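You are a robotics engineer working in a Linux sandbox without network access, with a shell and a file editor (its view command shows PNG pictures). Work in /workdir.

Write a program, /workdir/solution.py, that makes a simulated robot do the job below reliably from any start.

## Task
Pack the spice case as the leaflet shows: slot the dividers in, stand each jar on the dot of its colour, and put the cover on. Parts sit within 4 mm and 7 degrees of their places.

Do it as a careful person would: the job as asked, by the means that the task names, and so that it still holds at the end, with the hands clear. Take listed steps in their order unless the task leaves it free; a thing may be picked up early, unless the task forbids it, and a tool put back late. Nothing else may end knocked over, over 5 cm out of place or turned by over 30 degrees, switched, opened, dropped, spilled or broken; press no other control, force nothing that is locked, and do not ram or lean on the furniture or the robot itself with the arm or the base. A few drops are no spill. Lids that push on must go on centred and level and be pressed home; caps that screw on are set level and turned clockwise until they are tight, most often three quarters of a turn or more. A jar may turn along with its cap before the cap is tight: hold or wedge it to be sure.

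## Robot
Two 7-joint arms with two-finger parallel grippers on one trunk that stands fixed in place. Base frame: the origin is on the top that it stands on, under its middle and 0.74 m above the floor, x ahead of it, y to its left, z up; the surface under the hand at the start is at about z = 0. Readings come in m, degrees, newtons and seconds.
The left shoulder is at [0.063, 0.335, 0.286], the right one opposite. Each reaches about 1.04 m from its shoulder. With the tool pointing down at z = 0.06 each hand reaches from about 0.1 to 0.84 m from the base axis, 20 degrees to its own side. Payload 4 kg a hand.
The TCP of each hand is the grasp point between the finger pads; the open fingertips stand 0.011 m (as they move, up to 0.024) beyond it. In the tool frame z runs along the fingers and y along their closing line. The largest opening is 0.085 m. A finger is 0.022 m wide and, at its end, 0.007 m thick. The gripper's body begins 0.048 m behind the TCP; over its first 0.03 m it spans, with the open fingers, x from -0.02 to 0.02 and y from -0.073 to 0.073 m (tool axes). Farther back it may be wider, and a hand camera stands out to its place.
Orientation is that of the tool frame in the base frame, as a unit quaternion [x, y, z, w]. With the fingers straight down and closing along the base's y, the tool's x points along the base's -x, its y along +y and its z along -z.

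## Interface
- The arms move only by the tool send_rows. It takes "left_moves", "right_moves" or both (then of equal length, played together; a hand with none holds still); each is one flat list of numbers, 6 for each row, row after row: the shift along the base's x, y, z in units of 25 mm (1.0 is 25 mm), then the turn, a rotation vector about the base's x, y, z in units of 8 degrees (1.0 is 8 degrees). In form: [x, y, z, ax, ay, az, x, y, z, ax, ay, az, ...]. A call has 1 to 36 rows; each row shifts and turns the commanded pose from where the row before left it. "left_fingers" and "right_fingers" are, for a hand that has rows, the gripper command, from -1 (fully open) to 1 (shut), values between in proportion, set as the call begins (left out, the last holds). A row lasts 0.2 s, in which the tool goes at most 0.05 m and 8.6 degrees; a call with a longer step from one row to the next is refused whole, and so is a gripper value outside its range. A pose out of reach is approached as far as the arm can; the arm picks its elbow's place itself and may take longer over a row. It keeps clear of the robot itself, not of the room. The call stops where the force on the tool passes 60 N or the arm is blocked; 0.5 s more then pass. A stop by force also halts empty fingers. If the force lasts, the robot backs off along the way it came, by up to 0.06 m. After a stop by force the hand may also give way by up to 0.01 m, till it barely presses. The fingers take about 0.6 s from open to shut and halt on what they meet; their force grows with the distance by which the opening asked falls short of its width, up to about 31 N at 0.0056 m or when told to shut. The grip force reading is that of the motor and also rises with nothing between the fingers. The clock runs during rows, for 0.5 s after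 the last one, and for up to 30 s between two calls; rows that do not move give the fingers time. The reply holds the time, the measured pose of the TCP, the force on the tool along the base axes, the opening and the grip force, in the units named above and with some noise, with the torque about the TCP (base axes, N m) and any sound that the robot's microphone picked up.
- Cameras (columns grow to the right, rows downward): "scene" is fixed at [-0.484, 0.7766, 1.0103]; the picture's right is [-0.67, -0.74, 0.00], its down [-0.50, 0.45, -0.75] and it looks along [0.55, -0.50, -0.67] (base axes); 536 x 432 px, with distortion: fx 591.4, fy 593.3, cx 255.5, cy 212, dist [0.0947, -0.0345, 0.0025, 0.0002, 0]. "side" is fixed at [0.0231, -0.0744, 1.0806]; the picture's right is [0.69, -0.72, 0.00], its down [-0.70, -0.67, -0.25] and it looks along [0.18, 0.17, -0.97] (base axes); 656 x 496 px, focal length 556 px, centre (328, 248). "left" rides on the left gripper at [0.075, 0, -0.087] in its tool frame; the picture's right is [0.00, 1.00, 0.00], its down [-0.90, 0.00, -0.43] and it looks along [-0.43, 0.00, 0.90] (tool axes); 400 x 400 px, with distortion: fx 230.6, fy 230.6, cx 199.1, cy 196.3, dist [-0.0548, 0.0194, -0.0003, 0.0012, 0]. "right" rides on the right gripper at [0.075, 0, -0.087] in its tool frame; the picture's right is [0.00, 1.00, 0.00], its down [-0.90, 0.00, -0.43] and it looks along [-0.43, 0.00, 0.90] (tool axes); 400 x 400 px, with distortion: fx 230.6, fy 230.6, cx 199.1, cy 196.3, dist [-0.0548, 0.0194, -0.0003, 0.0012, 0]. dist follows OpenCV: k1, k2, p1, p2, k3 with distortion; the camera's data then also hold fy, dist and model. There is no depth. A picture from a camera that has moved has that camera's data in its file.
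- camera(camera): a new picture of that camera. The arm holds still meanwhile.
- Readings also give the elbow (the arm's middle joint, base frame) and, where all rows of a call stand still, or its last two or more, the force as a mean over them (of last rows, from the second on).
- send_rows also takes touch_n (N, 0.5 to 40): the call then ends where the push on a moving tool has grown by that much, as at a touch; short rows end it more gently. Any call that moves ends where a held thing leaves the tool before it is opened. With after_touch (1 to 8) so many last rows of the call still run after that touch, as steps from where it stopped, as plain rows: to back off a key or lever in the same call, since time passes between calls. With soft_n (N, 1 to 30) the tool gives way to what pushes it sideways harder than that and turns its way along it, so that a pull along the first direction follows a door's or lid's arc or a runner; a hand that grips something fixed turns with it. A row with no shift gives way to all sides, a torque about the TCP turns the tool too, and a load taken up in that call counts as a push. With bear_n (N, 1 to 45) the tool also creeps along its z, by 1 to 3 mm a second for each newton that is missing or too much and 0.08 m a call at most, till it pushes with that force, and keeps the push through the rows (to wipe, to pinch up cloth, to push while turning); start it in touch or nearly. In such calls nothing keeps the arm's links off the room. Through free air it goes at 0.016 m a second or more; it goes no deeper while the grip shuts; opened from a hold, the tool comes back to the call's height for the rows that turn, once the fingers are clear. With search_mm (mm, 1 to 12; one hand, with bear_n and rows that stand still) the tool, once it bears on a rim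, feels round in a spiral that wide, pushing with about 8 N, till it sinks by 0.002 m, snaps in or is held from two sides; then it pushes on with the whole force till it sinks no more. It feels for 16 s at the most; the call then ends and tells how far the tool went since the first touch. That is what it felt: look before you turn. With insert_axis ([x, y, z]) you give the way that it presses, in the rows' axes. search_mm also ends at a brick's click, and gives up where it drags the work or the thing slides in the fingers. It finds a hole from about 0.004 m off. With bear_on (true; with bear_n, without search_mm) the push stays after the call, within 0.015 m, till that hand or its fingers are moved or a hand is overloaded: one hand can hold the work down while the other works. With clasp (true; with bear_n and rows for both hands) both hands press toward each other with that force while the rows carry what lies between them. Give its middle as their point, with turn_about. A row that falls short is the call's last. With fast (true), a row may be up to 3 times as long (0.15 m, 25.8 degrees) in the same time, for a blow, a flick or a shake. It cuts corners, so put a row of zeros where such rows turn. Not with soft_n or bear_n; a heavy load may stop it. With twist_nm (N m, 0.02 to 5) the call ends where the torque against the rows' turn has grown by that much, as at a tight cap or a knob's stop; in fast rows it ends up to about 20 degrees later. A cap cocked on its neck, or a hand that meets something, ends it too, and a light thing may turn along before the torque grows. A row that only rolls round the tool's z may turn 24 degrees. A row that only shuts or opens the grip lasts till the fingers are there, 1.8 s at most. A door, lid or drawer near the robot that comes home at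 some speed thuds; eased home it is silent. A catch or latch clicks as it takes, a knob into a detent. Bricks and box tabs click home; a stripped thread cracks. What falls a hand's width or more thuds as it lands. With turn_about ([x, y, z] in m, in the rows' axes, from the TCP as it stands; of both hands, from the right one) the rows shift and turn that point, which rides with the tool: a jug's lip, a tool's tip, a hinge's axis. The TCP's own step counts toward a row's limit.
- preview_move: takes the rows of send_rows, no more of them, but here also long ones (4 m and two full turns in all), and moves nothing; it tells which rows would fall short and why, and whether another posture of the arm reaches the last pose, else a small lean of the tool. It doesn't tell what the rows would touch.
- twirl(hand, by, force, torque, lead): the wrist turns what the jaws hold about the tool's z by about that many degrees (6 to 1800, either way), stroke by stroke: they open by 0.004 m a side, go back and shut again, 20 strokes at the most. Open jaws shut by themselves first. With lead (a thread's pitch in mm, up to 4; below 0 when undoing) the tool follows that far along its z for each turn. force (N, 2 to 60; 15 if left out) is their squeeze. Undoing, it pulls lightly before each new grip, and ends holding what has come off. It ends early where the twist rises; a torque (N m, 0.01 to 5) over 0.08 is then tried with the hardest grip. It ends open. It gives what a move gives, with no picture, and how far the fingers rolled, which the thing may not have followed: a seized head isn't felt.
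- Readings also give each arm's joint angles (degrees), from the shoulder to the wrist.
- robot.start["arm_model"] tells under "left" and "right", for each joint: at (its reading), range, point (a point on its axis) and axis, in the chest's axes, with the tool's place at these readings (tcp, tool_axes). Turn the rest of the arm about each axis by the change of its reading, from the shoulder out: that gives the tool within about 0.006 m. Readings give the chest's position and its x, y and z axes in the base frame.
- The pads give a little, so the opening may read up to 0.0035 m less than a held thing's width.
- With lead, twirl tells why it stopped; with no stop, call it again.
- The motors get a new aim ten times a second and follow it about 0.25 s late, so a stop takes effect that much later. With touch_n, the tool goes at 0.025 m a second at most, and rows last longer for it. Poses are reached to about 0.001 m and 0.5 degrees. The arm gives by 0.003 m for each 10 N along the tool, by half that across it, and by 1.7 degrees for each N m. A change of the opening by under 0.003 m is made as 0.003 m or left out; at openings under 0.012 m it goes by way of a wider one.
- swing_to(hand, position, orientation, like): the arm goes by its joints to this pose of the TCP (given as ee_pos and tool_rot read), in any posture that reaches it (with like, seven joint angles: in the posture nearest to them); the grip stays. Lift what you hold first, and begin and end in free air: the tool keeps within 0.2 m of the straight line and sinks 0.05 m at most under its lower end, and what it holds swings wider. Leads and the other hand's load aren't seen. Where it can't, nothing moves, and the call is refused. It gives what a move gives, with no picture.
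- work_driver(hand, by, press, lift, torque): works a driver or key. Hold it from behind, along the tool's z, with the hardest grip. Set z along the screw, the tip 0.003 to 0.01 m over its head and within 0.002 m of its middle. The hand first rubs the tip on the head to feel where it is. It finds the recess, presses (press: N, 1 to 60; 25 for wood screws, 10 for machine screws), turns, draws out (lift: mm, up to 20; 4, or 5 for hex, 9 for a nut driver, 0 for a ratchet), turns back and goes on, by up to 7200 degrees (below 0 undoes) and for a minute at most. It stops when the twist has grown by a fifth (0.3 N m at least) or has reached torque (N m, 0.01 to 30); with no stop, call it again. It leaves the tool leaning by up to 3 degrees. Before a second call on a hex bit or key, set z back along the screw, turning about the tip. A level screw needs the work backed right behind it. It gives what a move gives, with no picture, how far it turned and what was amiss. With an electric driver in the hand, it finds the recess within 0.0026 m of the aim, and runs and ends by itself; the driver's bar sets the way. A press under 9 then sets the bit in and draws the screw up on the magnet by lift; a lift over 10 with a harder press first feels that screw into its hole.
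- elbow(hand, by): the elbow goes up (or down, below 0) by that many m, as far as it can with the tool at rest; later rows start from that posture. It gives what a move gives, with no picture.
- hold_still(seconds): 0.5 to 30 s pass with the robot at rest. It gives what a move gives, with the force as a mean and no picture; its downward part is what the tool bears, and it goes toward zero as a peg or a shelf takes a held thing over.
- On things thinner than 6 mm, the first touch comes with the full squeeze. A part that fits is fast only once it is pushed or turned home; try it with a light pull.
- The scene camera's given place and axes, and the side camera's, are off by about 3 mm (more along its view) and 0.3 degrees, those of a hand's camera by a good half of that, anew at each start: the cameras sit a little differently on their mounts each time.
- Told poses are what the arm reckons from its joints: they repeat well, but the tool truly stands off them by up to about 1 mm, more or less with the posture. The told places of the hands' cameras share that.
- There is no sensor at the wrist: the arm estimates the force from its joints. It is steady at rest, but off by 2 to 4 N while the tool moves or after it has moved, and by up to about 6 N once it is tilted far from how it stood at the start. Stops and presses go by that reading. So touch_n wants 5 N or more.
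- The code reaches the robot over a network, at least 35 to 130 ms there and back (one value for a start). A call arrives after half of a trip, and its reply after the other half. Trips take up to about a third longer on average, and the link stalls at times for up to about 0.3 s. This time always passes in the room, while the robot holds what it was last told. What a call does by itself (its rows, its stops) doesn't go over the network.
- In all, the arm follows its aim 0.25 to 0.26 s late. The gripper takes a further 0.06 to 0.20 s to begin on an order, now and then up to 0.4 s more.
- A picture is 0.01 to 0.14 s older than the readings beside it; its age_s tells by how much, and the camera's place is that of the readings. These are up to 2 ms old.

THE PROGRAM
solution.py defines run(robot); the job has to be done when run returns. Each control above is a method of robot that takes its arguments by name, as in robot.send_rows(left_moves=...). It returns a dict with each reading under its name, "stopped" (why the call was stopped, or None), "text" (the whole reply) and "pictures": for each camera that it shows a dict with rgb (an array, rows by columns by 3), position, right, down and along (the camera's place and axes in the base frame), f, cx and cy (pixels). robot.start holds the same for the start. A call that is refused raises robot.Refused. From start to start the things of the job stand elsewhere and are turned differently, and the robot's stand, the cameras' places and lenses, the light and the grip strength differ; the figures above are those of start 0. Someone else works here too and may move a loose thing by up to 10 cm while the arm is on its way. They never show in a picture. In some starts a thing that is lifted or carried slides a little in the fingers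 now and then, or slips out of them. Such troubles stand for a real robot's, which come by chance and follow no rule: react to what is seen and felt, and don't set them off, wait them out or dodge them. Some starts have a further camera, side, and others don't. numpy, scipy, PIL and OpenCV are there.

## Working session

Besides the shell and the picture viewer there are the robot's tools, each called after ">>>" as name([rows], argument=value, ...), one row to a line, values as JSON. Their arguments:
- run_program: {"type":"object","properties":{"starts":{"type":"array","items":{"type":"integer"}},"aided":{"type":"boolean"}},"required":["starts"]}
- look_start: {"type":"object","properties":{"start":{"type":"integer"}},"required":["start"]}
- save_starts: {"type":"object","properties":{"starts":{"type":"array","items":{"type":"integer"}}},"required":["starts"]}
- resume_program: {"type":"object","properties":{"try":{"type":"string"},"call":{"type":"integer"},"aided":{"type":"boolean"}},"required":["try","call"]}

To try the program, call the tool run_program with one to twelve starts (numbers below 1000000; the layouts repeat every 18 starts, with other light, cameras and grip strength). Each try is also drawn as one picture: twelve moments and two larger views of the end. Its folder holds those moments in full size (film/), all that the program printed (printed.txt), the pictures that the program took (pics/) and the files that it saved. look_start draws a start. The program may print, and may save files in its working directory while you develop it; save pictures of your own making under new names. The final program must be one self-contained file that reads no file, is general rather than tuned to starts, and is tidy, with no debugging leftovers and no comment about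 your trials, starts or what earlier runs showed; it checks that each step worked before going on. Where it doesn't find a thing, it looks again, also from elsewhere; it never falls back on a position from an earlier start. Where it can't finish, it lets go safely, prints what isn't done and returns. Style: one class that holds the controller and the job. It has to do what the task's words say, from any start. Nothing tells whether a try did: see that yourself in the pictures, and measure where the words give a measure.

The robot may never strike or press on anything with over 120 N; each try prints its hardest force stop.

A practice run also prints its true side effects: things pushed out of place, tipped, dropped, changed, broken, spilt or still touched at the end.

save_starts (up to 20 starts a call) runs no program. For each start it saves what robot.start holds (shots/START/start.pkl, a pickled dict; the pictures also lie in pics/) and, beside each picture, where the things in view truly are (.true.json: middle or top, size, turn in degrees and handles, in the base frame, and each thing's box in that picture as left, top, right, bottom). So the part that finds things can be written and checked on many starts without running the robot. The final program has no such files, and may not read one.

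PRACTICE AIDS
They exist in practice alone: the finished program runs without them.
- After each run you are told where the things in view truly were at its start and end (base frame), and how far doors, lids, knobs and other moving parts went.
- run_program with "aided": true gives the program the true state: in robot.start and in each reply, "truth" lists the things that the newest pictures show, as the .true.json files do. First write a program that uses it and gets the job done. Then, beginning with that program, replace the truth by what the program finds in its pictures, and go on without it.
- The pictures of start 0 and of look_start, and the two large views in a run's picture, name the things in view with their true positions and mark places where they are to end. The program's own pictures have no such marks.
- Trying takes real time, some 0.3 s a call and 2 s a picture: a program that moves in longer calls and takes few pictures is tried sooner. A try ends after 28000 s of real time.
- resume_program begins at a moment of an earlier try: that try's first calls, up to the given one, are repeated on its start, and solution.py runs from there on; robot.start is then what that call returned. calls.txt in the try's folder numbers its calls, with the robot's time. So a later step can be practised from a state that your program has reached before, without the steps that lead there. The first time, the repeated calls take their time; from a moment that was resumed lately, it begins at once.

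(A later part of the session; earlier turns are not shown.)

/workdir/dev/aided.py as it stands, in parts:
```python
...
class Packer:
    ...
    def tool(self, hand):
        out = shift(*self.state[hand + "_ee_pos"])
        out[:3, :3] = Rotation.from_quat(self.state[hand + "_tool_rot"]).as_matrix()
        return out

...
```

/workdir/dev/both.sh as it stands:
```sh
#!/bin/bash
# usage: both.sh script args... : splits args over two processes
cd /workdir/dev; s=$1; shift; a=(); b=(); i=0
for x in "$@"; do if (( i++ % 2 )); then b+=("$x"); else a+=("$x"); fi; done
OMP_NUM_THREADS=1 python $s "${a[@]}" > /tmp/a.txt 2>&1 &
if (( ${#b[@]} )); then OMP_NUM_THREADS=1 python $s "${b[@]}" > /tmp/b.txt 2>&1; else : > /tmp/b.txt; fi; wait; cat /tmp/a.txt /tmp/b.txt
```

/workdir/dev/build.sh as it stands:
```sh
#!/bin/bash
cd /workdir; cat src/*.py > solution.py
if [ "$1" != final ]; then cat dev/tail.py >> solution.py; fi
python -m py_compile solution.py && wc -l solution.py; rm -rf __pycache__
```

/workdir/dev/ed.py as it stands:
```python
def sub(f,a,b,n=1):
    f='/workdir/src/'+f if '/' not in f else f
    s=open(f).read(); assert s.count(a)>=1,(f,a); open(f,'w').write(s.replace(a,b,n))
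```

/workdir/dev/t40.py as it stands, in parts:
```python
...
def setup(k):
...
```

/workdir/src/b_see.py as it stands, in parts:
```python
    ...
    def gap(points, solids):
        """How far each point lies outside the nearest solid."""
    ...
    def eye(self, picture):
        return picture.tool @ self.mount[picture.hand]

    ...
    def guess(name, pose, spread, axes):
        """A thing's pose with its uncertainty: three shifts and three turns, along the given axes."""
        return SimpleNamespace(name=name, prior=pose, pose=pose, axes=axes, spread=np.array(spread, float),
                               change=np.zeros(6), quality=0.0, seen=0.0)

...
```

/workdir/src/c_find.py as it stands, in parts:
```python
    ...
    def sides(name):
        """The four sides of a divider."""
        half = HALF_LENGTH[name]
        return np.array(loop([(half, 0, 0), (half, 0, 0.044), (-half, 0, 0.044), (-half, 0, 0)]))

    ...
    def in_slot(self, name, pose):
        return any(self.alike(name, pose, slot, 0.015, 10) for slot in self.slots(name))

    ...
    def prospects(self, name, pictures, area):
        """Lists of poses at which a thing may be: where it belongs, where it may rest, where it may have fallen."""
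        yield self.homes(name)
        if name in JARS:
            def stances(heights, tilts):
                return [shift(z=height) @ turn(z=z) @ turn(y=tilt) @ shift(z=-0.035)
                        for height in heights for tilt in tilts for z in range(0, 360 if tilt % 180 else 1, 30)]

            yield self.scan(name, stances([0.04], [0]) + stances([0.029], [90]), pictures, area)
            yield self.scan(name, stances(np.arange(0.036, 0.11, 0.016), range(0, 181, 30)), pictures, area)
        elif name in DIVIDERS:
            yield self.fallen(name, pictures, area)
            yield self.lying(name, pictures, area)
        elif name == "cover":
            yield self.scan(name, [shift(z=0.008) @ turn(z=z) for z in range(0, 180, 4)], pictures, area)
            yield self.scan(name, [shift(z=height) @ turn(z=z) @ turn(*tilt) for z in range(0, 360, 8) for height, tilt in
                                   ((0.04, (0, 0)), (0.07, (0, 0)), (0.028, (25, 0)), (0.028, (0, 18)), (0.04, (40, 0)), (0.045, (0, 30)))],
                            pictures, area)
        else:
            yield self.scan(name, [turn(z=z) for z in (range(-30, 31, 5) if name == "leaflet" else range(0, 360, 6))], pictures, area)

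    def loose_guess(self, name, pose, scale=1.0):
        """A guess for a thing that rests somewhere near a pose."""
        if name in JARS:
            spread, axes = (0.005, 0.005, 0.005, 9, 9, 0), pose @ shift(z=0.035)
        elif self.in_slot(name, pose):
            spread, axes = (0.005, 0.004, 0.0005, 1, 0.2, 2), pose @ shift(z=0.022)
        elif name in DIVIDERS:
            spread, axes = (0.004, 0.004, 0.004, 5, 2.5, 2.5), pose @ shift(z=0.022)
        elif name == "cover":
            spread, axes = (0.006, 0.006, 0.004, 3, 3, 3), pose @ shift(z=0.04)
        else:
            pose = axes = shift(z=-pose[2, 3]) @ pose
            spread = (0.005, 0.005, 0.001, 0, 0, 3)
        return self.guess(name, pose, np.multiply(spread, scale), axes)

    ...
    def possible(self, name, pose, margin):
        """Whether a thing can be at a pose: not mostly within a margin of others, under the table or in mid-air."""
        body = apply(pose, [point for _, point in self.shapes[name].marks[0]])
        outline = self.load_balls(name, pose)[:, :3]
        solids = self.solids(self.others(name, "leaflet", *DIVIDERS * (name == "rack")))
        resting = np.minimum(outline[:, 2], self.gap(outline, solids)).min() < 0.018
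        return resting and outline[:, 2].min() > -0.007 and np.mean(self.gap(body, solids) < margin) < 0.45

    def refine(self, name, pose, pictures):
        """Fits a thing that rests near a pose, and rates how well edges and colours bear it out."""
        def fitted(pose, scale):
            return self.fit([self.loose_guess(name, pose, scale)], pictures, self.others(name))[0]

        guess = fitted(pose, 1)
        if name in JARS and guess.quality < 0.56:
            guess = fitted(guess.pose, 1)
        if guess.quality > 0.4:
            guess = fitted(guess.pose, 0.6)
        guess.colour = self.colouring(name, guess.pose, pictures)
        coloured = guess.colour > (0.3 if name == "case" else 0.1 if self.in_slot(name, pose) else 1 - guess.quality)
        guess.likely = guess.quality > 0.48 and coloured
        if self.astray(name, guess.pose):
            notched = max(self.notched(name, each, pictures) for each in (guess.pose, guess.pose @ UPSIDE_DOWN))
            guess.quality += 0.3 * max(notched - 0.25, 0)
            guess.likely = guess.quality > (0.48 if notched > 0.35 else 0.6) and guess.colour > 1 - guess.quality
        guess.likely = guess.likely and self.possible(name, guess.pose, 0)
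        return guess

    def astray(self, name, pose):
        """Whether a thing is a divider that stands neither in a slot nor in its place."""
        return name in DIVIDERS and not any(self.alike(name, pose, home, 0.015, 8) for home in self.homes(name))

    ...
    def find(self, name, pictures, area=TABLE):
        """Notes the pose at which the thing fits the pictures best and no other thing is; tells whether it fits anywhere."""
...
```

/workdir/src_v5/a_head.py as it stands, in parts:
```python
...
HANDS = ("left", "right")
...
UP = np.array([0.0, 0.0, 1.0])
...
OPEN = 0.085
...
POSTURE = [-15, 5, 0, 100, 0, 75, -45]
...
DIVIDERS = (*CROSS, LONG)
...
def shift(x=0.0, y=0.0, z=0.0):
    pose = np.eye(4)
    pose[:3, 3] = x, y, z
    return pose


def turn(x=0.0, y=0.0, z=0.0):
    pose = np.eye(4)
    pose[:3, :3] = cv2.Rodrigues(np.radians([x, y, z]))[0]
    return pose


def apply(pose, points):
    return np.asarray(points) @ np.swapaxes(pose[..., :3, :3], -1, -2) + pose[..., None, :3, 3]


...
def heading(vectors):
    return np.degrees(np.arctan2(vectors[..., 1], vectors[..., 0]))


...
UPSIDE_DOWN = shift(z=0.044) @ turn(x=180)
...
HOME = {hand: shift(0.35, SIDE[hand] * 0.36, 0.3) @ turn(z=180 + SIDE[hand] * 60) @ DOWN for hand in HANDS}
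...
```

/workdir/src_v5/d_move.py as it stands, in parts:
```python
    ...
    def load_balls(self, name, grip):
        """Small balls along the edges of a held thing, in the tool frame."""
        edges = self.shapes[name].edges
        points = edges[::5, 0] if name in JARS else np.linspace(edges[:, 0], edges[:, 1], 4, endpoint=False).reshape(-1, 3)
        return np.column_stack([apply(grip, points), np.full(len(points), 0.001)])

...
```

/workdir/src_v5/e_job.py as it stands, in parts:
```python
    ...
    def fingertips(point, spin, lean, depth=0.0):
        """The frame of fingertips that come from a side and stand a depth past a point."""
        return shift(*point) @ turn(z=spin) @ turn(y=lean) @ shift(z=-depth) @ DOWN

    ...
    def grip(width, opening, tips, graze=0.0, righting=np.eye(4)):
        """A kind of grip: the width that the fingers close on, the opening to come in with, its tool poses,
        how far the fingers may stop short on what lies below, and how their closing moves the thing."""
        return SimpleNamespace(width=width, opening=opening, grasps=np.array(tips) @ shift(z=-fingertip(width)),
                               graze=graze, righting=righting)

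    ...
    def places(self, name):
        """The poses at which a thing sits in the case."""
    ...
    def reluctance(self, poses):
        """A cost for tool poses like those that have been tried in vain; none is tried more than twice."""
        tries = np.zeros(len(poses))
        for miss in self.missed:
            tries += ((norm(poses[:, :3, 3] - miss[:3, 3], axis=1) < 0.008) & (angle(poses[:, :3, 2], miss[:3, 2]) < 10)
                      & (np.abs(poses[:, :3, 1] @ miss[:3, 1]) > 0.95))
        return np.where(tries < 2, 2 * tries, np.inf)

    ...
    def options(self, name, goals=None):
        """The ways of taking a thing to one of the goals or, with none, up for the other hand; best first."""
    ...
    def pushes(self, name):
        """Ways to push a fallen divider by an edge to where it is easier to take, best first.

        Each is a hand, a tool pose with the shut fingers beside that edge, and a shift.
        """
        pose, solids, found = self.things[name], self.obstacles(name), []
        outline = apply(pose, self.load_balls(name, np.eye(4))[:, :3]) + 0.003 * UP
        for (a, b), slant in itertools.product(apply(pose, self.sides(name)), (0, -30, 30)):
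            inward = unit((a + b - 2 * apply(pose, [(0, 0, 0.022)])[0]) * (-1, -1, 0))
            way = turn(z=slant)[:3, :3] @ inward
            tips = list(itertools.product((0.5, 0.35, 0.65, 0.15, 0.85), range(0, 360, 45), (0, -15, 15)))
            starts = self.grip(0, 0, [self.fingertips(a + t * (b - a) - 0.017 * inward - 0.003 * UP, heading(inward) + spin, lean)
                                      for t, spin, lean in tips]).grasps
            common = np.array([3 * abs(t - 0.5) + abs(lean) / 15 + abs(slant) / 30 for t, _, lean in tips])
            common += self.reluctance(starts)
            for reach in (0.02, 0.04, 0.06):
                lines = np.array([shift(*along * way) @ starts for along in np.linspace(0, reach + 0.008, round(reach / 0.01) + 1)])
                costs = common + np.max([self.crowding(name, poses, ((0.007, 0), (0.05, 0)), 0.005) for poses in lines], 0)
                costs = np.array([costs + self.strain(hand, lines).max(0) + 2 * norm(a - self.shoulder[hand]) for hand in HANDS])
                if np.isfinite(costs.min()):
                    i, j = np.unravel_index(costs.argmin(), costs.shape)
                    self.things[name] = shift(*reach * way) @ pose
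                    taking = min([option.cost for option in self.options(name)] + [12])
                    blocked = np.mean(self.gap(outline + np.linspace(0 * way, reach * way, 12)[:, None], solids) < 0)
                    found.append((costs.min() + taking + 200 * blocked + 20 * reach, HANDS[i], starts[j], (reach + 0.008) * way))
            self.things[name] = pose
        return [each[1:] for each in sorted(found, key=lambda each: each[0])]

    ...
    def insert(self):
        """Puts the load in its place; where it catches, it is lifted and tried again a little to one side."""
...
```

```bash
cd /workdir; cat > /tmp/e1.py <<'E'
import sys; sys.path.insert(0,'/workdir/dev')
from ed import sub
sub('c_find.py','''        coloured = guess.colour > (0.3 if name == "case" else 0.1 if self.in_slot(name, pose) else 1 - guess.quality)
        guess.likely = guess.quality > 0.48 and coloured
        if self.astray(name, guess.pose):
            notched = max(self.notched(name, each, pictures) for each in (guess.pose, guess.pose @ UPSIDE_DOWN))
            guess.quality += 0.3 * max(notched - 0.25, 0)
            guess.likely = guess.quality > (0.48 if notched > 0.35 else 0.6) and guess.colour > 1 - guess.quality
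        guess.likely = guess.likely and self.possible(name, guess.pose, 0)
''','''        least_quality = 0.48
        least_colour = 0.3 if name == "case" else 0.1 if self.in_slot(name, pose) else 1 - guess.quality
        if self.astray(name, guess.pose):
            notched = max(self.notched(name, each, pictures) for each in (guess.pose, guess.pose @ UPSIDE_DOWN))
            guess.quality += 0.3 * max(notched - 0.25, 0)
            least_quality, least_colour = 0.48 if notched > 0.35 else 0.6, 0.6 if guess.quality < 0.7 else 0.4
        guess.likely = guess.quality > least_quality and guess.colour > least_colour and self.possible(name, guess.pose, 0)
''')
sub('e_job.py','''            tips = list(itertools.product((0.5, 0.35, 0.65, 0.15, 0.85), range(0, 360, 45), (0, -15, 15)))
            starts = self.grip(0, 0, [self.fingertips(a + t * (b - a) - 0.017 * inward - 0.003 * UP, heading(inward) + spin, lean)
                                      for t, spin, lean in tips]).grasps
            common = np.array([3 * abs(t - 0.5) + abs(lean) / 15 + abs(slant) / 30 for t, _, lean in tips])
            common += self.reluctance(starts)
''','''            tips, common = [], []
            for t, spin, lean in itertools.product((0.5, 0.35, 0.65, 0.15, 0.85), range(0, 360, 45), (0, -15, 15)):
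                x, y, z = a + t * (b - a) - 0.017 * inward
                # Fingers that reach down to its lowest corner still catch it if it slides flat.
                for level in (lowest, z)[:1 + (z > lowest + 0.003)]:
                    tips.append(self.fingertips((x, y, level - 0.003), heading(inward) + spin, lean))
                    common.append(3 * abs(t - 0.5) + abs(lean) / 15 + abs(slant) / 30 + (level > lowest))
            starts = self.grip(0, 0, tips).grasps
            common = common + self.reluctance(starts)
''')
sub('e_job.py','''        outline = apply(pose, self.load_balls(name, np.eye(4))[:, :3]) + 0.003 * UP
        for (a, b), slant''','''        outline = apply(pose, self.load_balls(name, np.eye(4))[:, :3]) + 0.003 * UP
        lowest = apply(pose, self.sides(name))[..., 2].min()
        for (a, b), slant''')
E
python /tmp/e1.py; cat > dev/t42.py <<'E'
from t40 import *
for k in sys.argv[1:]:
    P,pics,d=setup(k); name=d['lost']
    ok=P.find(name,pics,np.repeat(d['place'][:2],2)+(-0.2,0.2,-0.2,0.2)) or P.find(name,pics)
    for h in HANDS: P.tool[h]=HOME[h]; P.joints[h]=POSTURE; P.elbow[h]=P.shoulder[h]+[0.02,0,0.42]; P.width[h]=OPEN
    t0=time.time(); o1=P.options(name,P.places(name)); o2=P.options(name)
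    print(k,name[:5],'t%d'%d['tilt'],d['centre'],ok and round(norm(apply(P.things[name],[(0,0,.022)])[0]-d['centre'])*1000),len(o1),len(o2),o2 and '%.1f w%.3f'%(o2[0].cost,o2[0].width),'%.0fs'%(time.time()-t0),flush=True)
    if not o1 and not o2:
        t0=time.time(); r=P.pushes(name); print('    ',[(h,(s[:3,3]*1000).round(),(w*1000).round()) for h,s,w in r[:3]],'%.0fs'%(time.time()-t0))
E
timeout 570 dev/both.sh t42.py 42 43 45 52 13 9 25 27 5 39
```

```text
42 long  t44 [0.35 0.12 0.02] 1 0 0 [] 0s
     [('left', array([436., 168.,  38.]), array([-25., -13.,   0.])), ('left', array([436., 168.,  38.]), array([-43., -22.,   0.])), ('left', array([436., 168.,  38.]), array([-60., -31.,   0.]))] 9s
45 long  t90 [0.33 0.12 0.  ] 1 0 0 [] 0s
     [('left', array([422., 162.,  24.]), array([-61., -30.,   0.])), ('left', array([422., 162.,  24.]), array([-43., -21.,   0.])), ('left', array([422., 162.,  24.]), array([-25., -12.,   0.]))] 6s
13 long  t38 [ 0.36 -0.02  0.02] 1 0 0 [] 0s
     [('right', array([345., -61.,  25.]), array([14., 46.,  0.])), ('right', array([368., -49.,  26.]), array([ 8., 27.,  0.])), ('right', array([369., -55.,  25.]), array([-33.,  35.,   0.]))] 9s
25 secon t78 [0.26 0.25 0.01] 2 0 0 [] 0s
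     [('right', array([334., 265.,  31.]), array([-48.,  -1.,   0.])), ('right', array([334., 265.,  31.]), array([-68.,  -1.,   0.])), ('right', array([334., 265.,  31.]), array([-59.,  33.,   0.]))] 9s
5 long  t95 [0.35 0.13 0.01] 0 0 0 [] 0s
     [('left', array([264.,  88.,  22.]), array([43., 22.,  0.])), ('left', array([264.,  88.,  22.]), array([25., 13.,  0.])), ('left', array([264.,  88.,  22.]), array([61., 31.,  0.]))] 9s
43 long  t75 [0.33 0.12 0.01] 1 0 0 [] 0s
     [('right', array([259., 129.,  23.]), array([ -4., -68.,   0.])), ('left', array([423., 162.,  29.]), array([-48.,   3.,   0.])), ('left', array([423., 162.,  29.]), array([-68.,   4.,   0.]))] 9s
52 long  t90 [0.28 0.09 0.  ] 2 0 0 [] 0s
     [('left', array([190.,  48.,  19.]), array([25., 13.,  0.])), ('left', array([369., 137.,  19.]), array([-25., -13.,   0.])), ('left', array([190.,  48.,  19.]), array([43., 22.,  0.]))] 8s
9 secon t114 [0.27 0.29 0.02] 1 0 4 3.7 w0.041 0s
27 secon t90 [0.26 0.25 0.  ] 1 0 0 [] 0s
     [('right', array([187., 242.,  21.]), array([ 43., -20.,   0.])), ('right', array([325., 258.,  26.]), array([-68.,  -6.,   0.])), ('right', array([325., 258.,  26.]), array([-48.,  -4.,   0.]))] 8s
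39 first t93 [0.34 0.26 0.01] 1 0 48 2.0 w0.044 0s
```

```bash
cd /workdir; cat > dev/t43.py <<'E'
from t40 import *
for k in sys.argv[1:]:
    P,pics,d=setup(k); name=d['lost']
    ok=P.find(name,pics,np.repeat(d['place'][:2],2)+(-0.2,0.2,-0.2,0.2)) or P.find(name,pics)
    for h in HANDS: P.tool[h]=HOME[h]; P.joints[h]=POSTURE; P.elbow[h]=P.shoulder[h]+[0.02,0,0.42]; P.width[h]=OPEN
    T=P.things[name]; print(k,d['centre'],d['tilt'],'corner z',apply(T,P.sides(name))[:,0,2]*1000, 'roll',np.degrees(np.arctan2(-T[2, 1], T[2, 2])))
    for dz in (0,0.001,0.002,0.003):
        P.things[name]=shift(z=dz)@T; o=P.options(name); print('   dz',dz,len(o),o and round(o[0].cost,1))
E
timeout 570 dev/both.sh t43.py 52 53 27 28 12 3
```

```text
52 [0.28 0.09 0.  ] 90.0 corner z [-1.75  1.68  2.63 -0.8 ] roll -85.52947154413157
   dz 0 0 []
   dz 0.001 32 3.3
   dz 0.002 32 2.9
   dz 0.003 36 2.6
27 [0.26 0.25 0.  ] 90.0 corner z [0.56 0.35 5.36 5.56] roll -90.27044120521909
   dz 0 0 []
   dz 0.001 0 []
   dz 0.002 0 []
   dz 0.003 0 []
12 [0.24 0.28 0.01] 90.0 corner z [10.66 11.61 12.29 11.33] roll 88.7522078763507
   dz 0 40 3.3
   dz 0.001 40 3.1
   dz 0.002 40 2.8
   dz 0.003 40 2.6
53 [0.28 0.09 0.  ] 90.0 corner z [2.44 2.13 0.37 0.69] roll -90.41007149675393
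   dz 0 16 3.1
   dz 0.001 16 2.7
   dz 0.002 16 2.4
   dz 0.003 16 2.1
28 [0.21 0.24 0.  ] 90.0 corner z [-0.25  1.36  3.87  2.26] roll -87.90585606783627
   dz 0 8 4.7
   dz 0.001 8 4.3
   dz 0.002 8 4.0
   dz 0.003 8 3.6
3 [0.31 0.28 0.01] 90.0 corner z [11.43 12.2  11.94 11.16] roll 88.98802832946117
   dz 0 16 4.7
   dz 0.001 16 4.5
   dz 0.002 18 4.2
   dz 0.003 20 4.0
```

```bash
cd /workdir; cat > /tmp/e1.py <<'E'
import sys; sys.path.insert(0,'/workdir/dev')
from ed import sub
sub('c_find.py','''        elif name in DIVIDERS:
            spread, axes = (0.004, 0.004, 0.004, 5, 2.5, 2.5), pose @ shift(z=0.022)
''','''        elif name in DIVIDERS and scale < 1 and apply(pose, self.sides(name))[..., 2].max() < 0.0065:
            axes = shift(*apply(pose, [(0, 0, 0.022)])[0, :2], 0.0015) @ turn(z=heading(pose[:3, 0])) @ turn(x=90 * np.sign(pose[2, 1]))
            spread, pose = (0.004, 0.0002, 0.004, 0.2, 2.5, 0.1), axes @ shift(z=-0.022)
        elif name in DIVIDERS:
            spread, axes = (0.004, 0.004, 0.004, 5, 2.5, 2.5), pose @ shift(z=0.022)
''')
sub('c_find.py','''        """A guess for a thing that rests somewhere near a pose."""''','''        """A guess for a thing that rests somewhere near a pose; a narrow one lays a nearly flat divider on the table."""''')
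sub('e_job.py','''                    blocked = np.mean(self.gap(outline + np.linspace(0 * way, reach * way, 12)[:, None], solids) < 0)
                    found.append((costs.min() + taking + 200 * blocked + 20 * reach,''','''                    blocked = (self.gap(outline + np.linspace(0 * way, reach * way, 30)[:, None], solids) < -0.0007).any(0).mean()
                    found.append((costs.min() + taking + 40 * blocked + 20 * reach,''')
E
python /tmp/e1.py; timeout 570 dev/both.sh t42.py 42 43 45 52 13 9 25 27 5 53 28 47
```

```text
42 long  t44 [0.35 0.12 0.02] 1 0 0 [] 0s
     [('left', array([436., 168.,  38.]), array([-68.,   3.,   0.])), ('left', array([436., 168.,  38.]), array([-25., -13.,   0.])), ('left', array([436., 168.,  38.]), array([-43., -22.,   0.]))] 10s
45 long  t90 [0.33 0.12 0.  ] 1 0 0 [] 0s
     [('left', array([422., 162.,  22.]), array([-25., -12.,   0.])), ('left', array([422., 162.,  22.]), array([-43., -21.,   0.])), ('left', array([422., 162.,  22.]), array([-61., -30.,   0.]))] 6s
13 long  t38 [ 0.36 -0.02  0.02] 1 0 0 [] 0s
     [('right', array([368., -49.,  26.]), array([ 8., 27.,  0.])), ('right', array([368., -49.,  26.]), array([-6., 27.,  0.])), ('right', array([368., -49.,  26.]), array([-19.,  20.,   0.]))] 9s
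25 secon t78 [0.26 0.25 0.01] 2 0 0 [] 0s
     [('right', array([334., 265.,  31.]), array([-48.,  -1.,   0.])), ('right', array([334., 265.,  31.]), array([-68.,  -1.,   0.])), ('right', array([330., 261.,  23.]), array([-41., -25.,   0.]))] 9s
5 long  t95 [0.35 0.13 0.01] 0 0 0 [] 0s
     [('left', array([264.,  88.,  22.]), array([43., 22.,  0.])), ('left', array([264.,  88.,  22.]), array([25., 13.,  0.])), ('left', array([264.,  88.,  22.]), array([61., 31.,  0.]))] 10s
28 secon t90 [0.21 0.24 0.  ] 2 0 4 4.1 w0.044 0s
43 long  t75 [0.33 0.12 0.01] 1 0 0 [] 0s
     [('left', array([423., 162.,  29.]), array([-43., -21.,   0.])), ('left', array([423., 162.,  29.]), array([-61., -30.,   0.])), ('left', array([423., 162.,  29.]), array([-25., -12.,   0.]))] 9s
52 long  t90 [0.28 0.09 0.  ] 1 0 16 2.8 w0.044 0s
9 secon t114 [0.27 0.29 0.02] 1 0 4 3.7 w0.041 0s
27 secon t90 [0.26 0.25 0.  ] 1 0 0 [] 0s
     [('right', array([325., 258.,  22.]), array([-48.,  -4.,   0.])), ('right', array([325., 258.,  22.]), array([-68.,  -6.,   0.])), ('right', array([325., 258.,  22.]), array([-28.,  -2.,   0.]))] 5s
53 long  t90 [0.28 0.09 0.  ] 1 0 16 2.8 w0.044 0s
47 long  t90 [0.33 0.12 0.  ] 1 0 0 [] 0s
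     [('left', array([422., 162.,  22.]), array([-25., -12.,   0.])), ('left', array([422., 162.,  22.]), array([-43., -21.,   0.])), ('left', array([422., 162.,  22.]), array([-61., -30.,   0.]))] 5s
```

```bash
cd /workdir; dev/build.sh; sed -n 38,46p runs/020_start132/calls.txt | cut -c1-150
```

```text
1810 solution.py
38 93.9 s send_rows
39 95.9 s send_rows
40 99.4 s send_rows
41 103.0 s hold_still
42 104.2 s send_rows
43 105.8 s send_rows
44 108.6 s send_rows
45 110.5 s send_rows
46 110.6 s camera
```

>>> resume_program(try="020_start132", call=43, aided=true)

```text
start 132: the program ran to its end; ended at 2047 s after 994 calls; force stops 0; side effects: tee basket was pushed out of place; picture: runs/021_start132/film.png
truly, at the start (base frame, m): spice case middle [0.378, 0.054, 0.025], turned -153.0 degrees; long divider middle [0.312, 0.305, 0.031], turned -88.0 degrees; cross divider middle [0.24, 0.37, 0.031], turned -88.0 degrees; cross divider middle [0.245, 0.234, 0.031], turned -88.0 degrees; turmeric jar middle [0.324, -0.408, 0.04], turned -75.0 degrees; paprika jar middle [0.386, -0.09, 0.039], turned -153.0 degrees; mint jar middle [0.274, -0.066, 0.025], turned 10.0 degrees; salt jar middle [0.437, -0.22, 0.044], turned -80.0 degrees; pepper jar middle [0.497, -0.292, 0.039], turned -47.0 degrees; sumac jar middle [0.199, -0.059, 0.035], turned -17.0 degrees; spice case cover middle [0.496, 0.359, 0.046], turned 154.0 degrees; spice case leaflet middle [0.605, 0.02, 0.133], turned -90.0 degrees; divider board middle [0.347, 0.306, 0.013], turned -88.0 degrees; jar board middle [0.33, -0.254, 0.005], turned -86.0 degrees
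truly, at the end (base frame, m): spice case middle [0.385, 0.044, 0.025], turned -155.0 degrees; long divider middle [0.385, 0.045, 0.026], turned 25.0 degrees; cross divider middle [0.411, 0.057, 0.026], turned 115.0 degrees; cross divider middle [0.36, 0.032, 0.026], turned -67.0 degrees; turmeric jar middle [0.449, 0.041, 0.039], turned -6.0 degrees; paprika jar middle [0.396, 0.019, 0.039], turned -112.0 degrees; mint jar middle [0.346, -0.006, 0.039], turned 12.0 degrees; salt jar middle [0.423, 0.094, 0.039], turned -40.0 degrees; pepper jar middle [0.375, 0.071, 0.039], turned -6.0 degrees; sumac jar middle [0.322, 0.046, 0.039], turned -22.0 degrees; spice case cover middle [0.385, 0.044, 0.065], turned -155.0 degrees; clothes basket middle [0.321, 0.47, 0.058], turned -79.0 degrees; teal t-shirt middle [0.341, 0.497, 0.037], its own corners (two of the hem, then the upper outer ends) [[0.423, 0.503, 0.016], [0.363, 0.448, 0.021], [0.199, 0.501, 0.012], [0.314, 0.489, 0.015]], the middle of its top edge [0.308, 0.54, 0.042], 21% lying open; divider board middle [0.361, 0.263, 0.013], turned -78.0 degrees; jar board middle [0.33, -0.254, 0.005], turned -86.0 degrees
The case is packed.
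```

```bash
cd /workdir; grep -v "    refine\|    fit\|misfit\|swing\|watch\|  find [^lfs]" runs/021_start132/log.txt | cut -c1-170 | head -120
```

```text
 27  148 mount left [-0.98  0.58 -1.48] [ 0.16 -0.34 -0.  ] 4
 27  148 mount right [0.76 0.47 0.62] [ 0.18 -0.38 -0.  ] 5
 27  148 fence 0.56
 27  148 fence -0.555
 27  148   find leaflet (0.510 0.020 0.022 t0 y0)
 27  148   find long divider (0.347 0.123 0.017 t39 y27) err [0.  1.4 0.1] tilt 44 yaw +0.5
 27  148   find first cross divider (0.239 0.370 0.030 t0 y-88) err [-1.4 -0.2 -1.2] tilt 0 yaw +0.2
 27  148   find second cross divider (0.244 0.234 0.030 t0 y-87) err [-0.5 -0.  -1.1] tilt 0 yaw +0.6
 27  148   find sumac (0.199 -0.059 0.034 t0 y139) err [-0.1 -0.  -0.7] tilt 0 yaw +0.0
 27  148   find salt (0.437 -0.220 0.044 t0 y65) err [-0.5  0.4  0.4] tilt 0 yaw +0.0
 27  148 dots True {'mint': (np.float64(1.0), np.float64(0.5)), 'paprika': (np.float64(0.0), np.float64(0.5)), 'turmeric': (np.float64(-1.0), np.float64(0.5)), 'sumac': (
 27  148 NO PLAN long divider 2
 27  148 NO PLAN long divider False
 27  148 DRAG long divider 16 ('left', array([436., 170.,  39.]), array([-68.,   3.,   0.]))
 34  196 REVIEW long divider [0.28 0.12 0.02]
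 66  251   find long divider (0.338 0.120 0.013 t51 y27) err [0.  0.2 0.3] tilt 57 yaw +0.3
 66  251   truth long divider [0.338, 0.12, 0.013] 57 -153.0
 66  251 NO PLAN long divider 2
 66  251 NO PLAN long divider False
 66  251 DRAG long divider 17 ('left', array([427., 166.,  35.]), array([-25., -13.,   0.]))
 73  292 REVIEW long divider [0.32 0.1  0.02]
105  347   find long divider (0.332 0.117 0.005 t82 y-154) err [ 0.7 -0.6 -0.1] tilt 82 yaw +0.5
105  347   truth long divider [0.331, 0.118, 0.005] 82 -154.0
105  347 NO PLAN long divider 2
105  347 NO PLAN long divider False
105  347 DRAG long divider 21 ('left', array([421., 162.,  27.]), array([-25., -12.,   0.]))
109  386   stop: stopped in row 23 (left hand): the force on the tool changed by as much as was asked; the commanded pose now l touch 6
112  393 REVIEW long divider [0.31 0.1  0.01]
144  450   find long divider (0.332 0.117 0.002 t90 y26) err [ 0.5 -1.  -0.5] tilt 90 yaw +0.4
144  450   truth long divider [0.331, 0.118, 0.002] 90 -154.0
144  450 NO PLAN long divider 2
144  450 NO PLAN long divider False
144  450 DRAG long divider 19 ('left', array([421., 161.,  22.]), array([-25., -12.,   0.]))
148  487   stop: stopped in row 24 (left hand): the force on the tool changed by as much as was asked; the commanded pose now l touch 6
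151  493 REVIEW long divider [0.31 0.1  0.  ]
184  553   find long divider (0.315 0.110 0.001 t90 y26) err [-0.6 -0.3 -0.5] tilt 90 yaw +0.1
184  553   truth long divider [0.316, 0.11, 0.002] 90 -154.0
184  553 NO PLAN long divider 2
185  553 PLAN long divider left cost 3.40 lean 0/0 roll 80/80 w 0.044 goal False 8.8s
197  590   take True width 0.0441 [64.1, 34.1, 14.4, 131.9, -28.6, 16.8, -51.1]
198  592 HANDOVER long divider
215  616   take True width 0.0033 [9.9, 24.4, -28.0, 117.7, -52.4, 10.9, 160.4]
219  623   handover True
233  641   lower 0 7 OK
242  657 PLAN second cross divider left cost 1.83 lean 12/12 roll -42/-15 w 0.003 goal [0.35 0.04 0.  ] 4.6s
254  675   take True width 0.0027 [36.6, 26.7, -9.3, 138.4, 26.5, 27.0, 17.6]
269  697   lower 0 7 OK
276  710 PLAN first cross divider left cost 6.19 lean 36/36 roll 136/-47 w 0.003 goal [0.41 0.06 0.  ] 0.4s
288  727   take True width 0.0027 [70.2, 41.8, 38.6, 142.6, 6.9, 26.1, -133.6]
305  772   stop: stopped in row 6 (left hand): the force on the tool changed by as much as was asked; the commanded pose now li touch 7
306  772   lower 0 7 FAILED
313  779   stop: stopped in row 4 (left hand): the force on the tool changed by as much as was asked; the commanded pose now li touch 9
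314  779   lower 0 9 FAILED
321  787   stop: stopped in row 5 (left hand): the force on the tool changed by as much as was asked; the commanded pose now li touch 9
322  787   lower 0.0012 9 FAILED
331  797   stop: stopped in row 5 (left hand): the force on the tool changed by as much as was asked; the commanded pose now li touch 9
332  797   lower -0.0012 9 FAILED
335  800 REVIEW case [0.38 0.05 0.03]
359  848   truth spice case [0.384, 0.044, 0.025] 0 -155.0
359  848   truth spice case cover [0.495, 0.36, 0.046] 4 154.0
359  848   truth spice case leaflet [0.605, 0.02, 0.133] 0 -90.0
367  880 SETDOWN first cross divider
371  891   stop: stopped in row 3 (left hand): the force on the tool changed by as much as was asked; the commanded pose now li touch 7
374  895 REVIEW None [0.24 0.37 0.04]
405  944   find first cross divider (0.215 0.369 0.017 t120 y91) err [ 0.3 -0.  -0.7] tilt 121 yaw +0.2
405  944 NO PLAN first cross divider 2
405  944 NO PLAN first cross divider False
405  944 DRAG first cross divider 33 ('right', array([217., 297.,  27.]), array([-1., 28.,  0.]))
410  984   stop: stopped in row 24 (right hand): the force on the tool changed by as much as was asked; the commanded pose now  touch 6
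413  991 REVIEW first cross divider [0.21 0.4  0.01]
444 1040   find first cross divider (0.205 0.392 0.011 t92 y94) err [ 0.2 -0.2 -0.1] tilt 90 yaw -0.6
444 1040   truth cross divider [0.205, 0.392, 0.011] 90 -85.0
444 1040   truth cross divider [0.36, 0.032, 0.026] 0 -67.0
444 1040 NO PLAN first cross divider 2
444 1040 NO PLAN first cross divider False
444 1040 DRAG first cross divider 32 ('left', array([212., 464.,  30.]), array([  4., -48.,   0.]))
448 1066   stop: stopped in row 2 (left hand): the force on the tool changed by as much as was asked; the commanded pose now li touch 6
449 1069   stop: stopped in row 12 (left hand): the force on the tool changed by as much as was asked; the commanded pose now l touch 12
451 1073 REVIEW first cross divider [0.2  0.34 0.01]
482 1117   find first cross divider (0.206 0.379 0.010 t92 y94) err [-0.5  0.1 -0.5] tilt 90 yaw +0.3
482 1117   truth cross divider [0.206, 0.379, 0.011] 90 -86.0
482 1117   truth cross divider [0.36, 0.032, 0.026] 0 -67.0
482 1117 NO PLAN first cross divider 2
482 1117 NO PLAN first cross divider False
482 1117 DRAG first cross divider 29 ('left', array([206., 451.,  30.]), array([  2., -28.,   0.]))
486 1142   stop: stopped in row 2 (left hand): the force on the tool changed by as much as was asked; the commanded pose now li touch 6
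488 1146   stop: stopped in row 7 (left hand): the held thing left the tool; the commanded pose is now the measured one touch None
489 1148 REVIEW first cross divider [0.2  0.35 0.01]
520 1192   find first cross divider (0.206 0.365 0.011 t93 y97) err [-0.7  0.2 -0.4] tilt 90 yaw -0.3
520 1192   truth cross divider [0.207, 0.365, 0.011] 90 -83.0
520 1192   truth cross divider [0.36, 0.032, 0.026] 0 -67.0
520 1192 NO PLAN first cross divider 2
520 1192 NO PLAN first cross divider False
520 1192 DRAG first cross divider 28 ('left', array([211., 438.,  30.]), array([  3., -28.,   0.]))
524 1219   stop: stopped in row 5 (left hand): the force on the tool changed by as much as was asked; the commanded pose now li touch 6
527 1226 REVIEW first cross divider [0.2  0.34 0.01]
559 1273   find first cross divider (0.208 0.352 0.010 t92 y-81) err [-0.2 -0.4 -0.8] tilt 90 yaw +0.1
559 1273   truth cross divider [0.208, 0.352, 0.011] 90 -81.0
559 1273   truth cross divider [0.36, 0.032, 0.026] 0 -67.0
559 1273 NO PLAN first cross divider 2
559 1273 NO PLAN first cross divider False
559 1273 DRAG first cross divider 28 ('right', array([197., 416.,  29.]), array([  8., -47.,   0.]))
564 1309   stop: stopped in row 3 (right hand): the force on the tool changed by as much as was asked; the commanded pose now l touch 6
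565 1310   stop: stopped in row 3 (right hand): the held thing left the tool; the commanded pose is now the measured one touch 12
567 1313 REVIEW first cross divider [0.21 0.3  0.01]
598 1363   find first cross divider (0.208 0.352 0.010 t92 y99) err [-0.  -0.4 -0.6] tilt 90 yaw -0.1
598 1363   truth cross divider [0.208, 0.352, 0.011] 90 -81.0
598 1363   truth cross divider [0.36, 0.032, 0.026] 0 -67.0
598 1363 NO PLAN first cross divider 2
598 1363 NO PLAN first cross divider False
598 1363 DRAG first cross divider 28 ('left', array([218., 426.,  30.]), array([  4., -28.,   0.]))
602 1389   stop: stopped in row 2 (left hand): the force on the tool changed by as much as was asked; the commanded pose now li touch 6
605 1395 REVIEW first cross divider [0.2  0.32 0.01]
637 1443   find first cross divider (0.208 0.337 0.011 t93 y-79) err [-0.6  0.2 -0.4] tilt 90 yaw -0.2
637 1443   truth cross divider [0.209, 0.337, 0.011] 90 -79.0
637 1443   truth cross divider [0.36, 0.032, 0.026] 0 -67.0
637 1443 NO PLAN first cross divider 2
637 1443 NO PLAN first cross divider False
637 1443 DRAG first cross divider 31 ('right', array([196., 401.,  29.]), array([  9., -47.,   0.]))
642 1478   stop: stopped in row 3 (right hand): the force on the tool changed by as much as was asked; the commanded pose now l touch 6
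```

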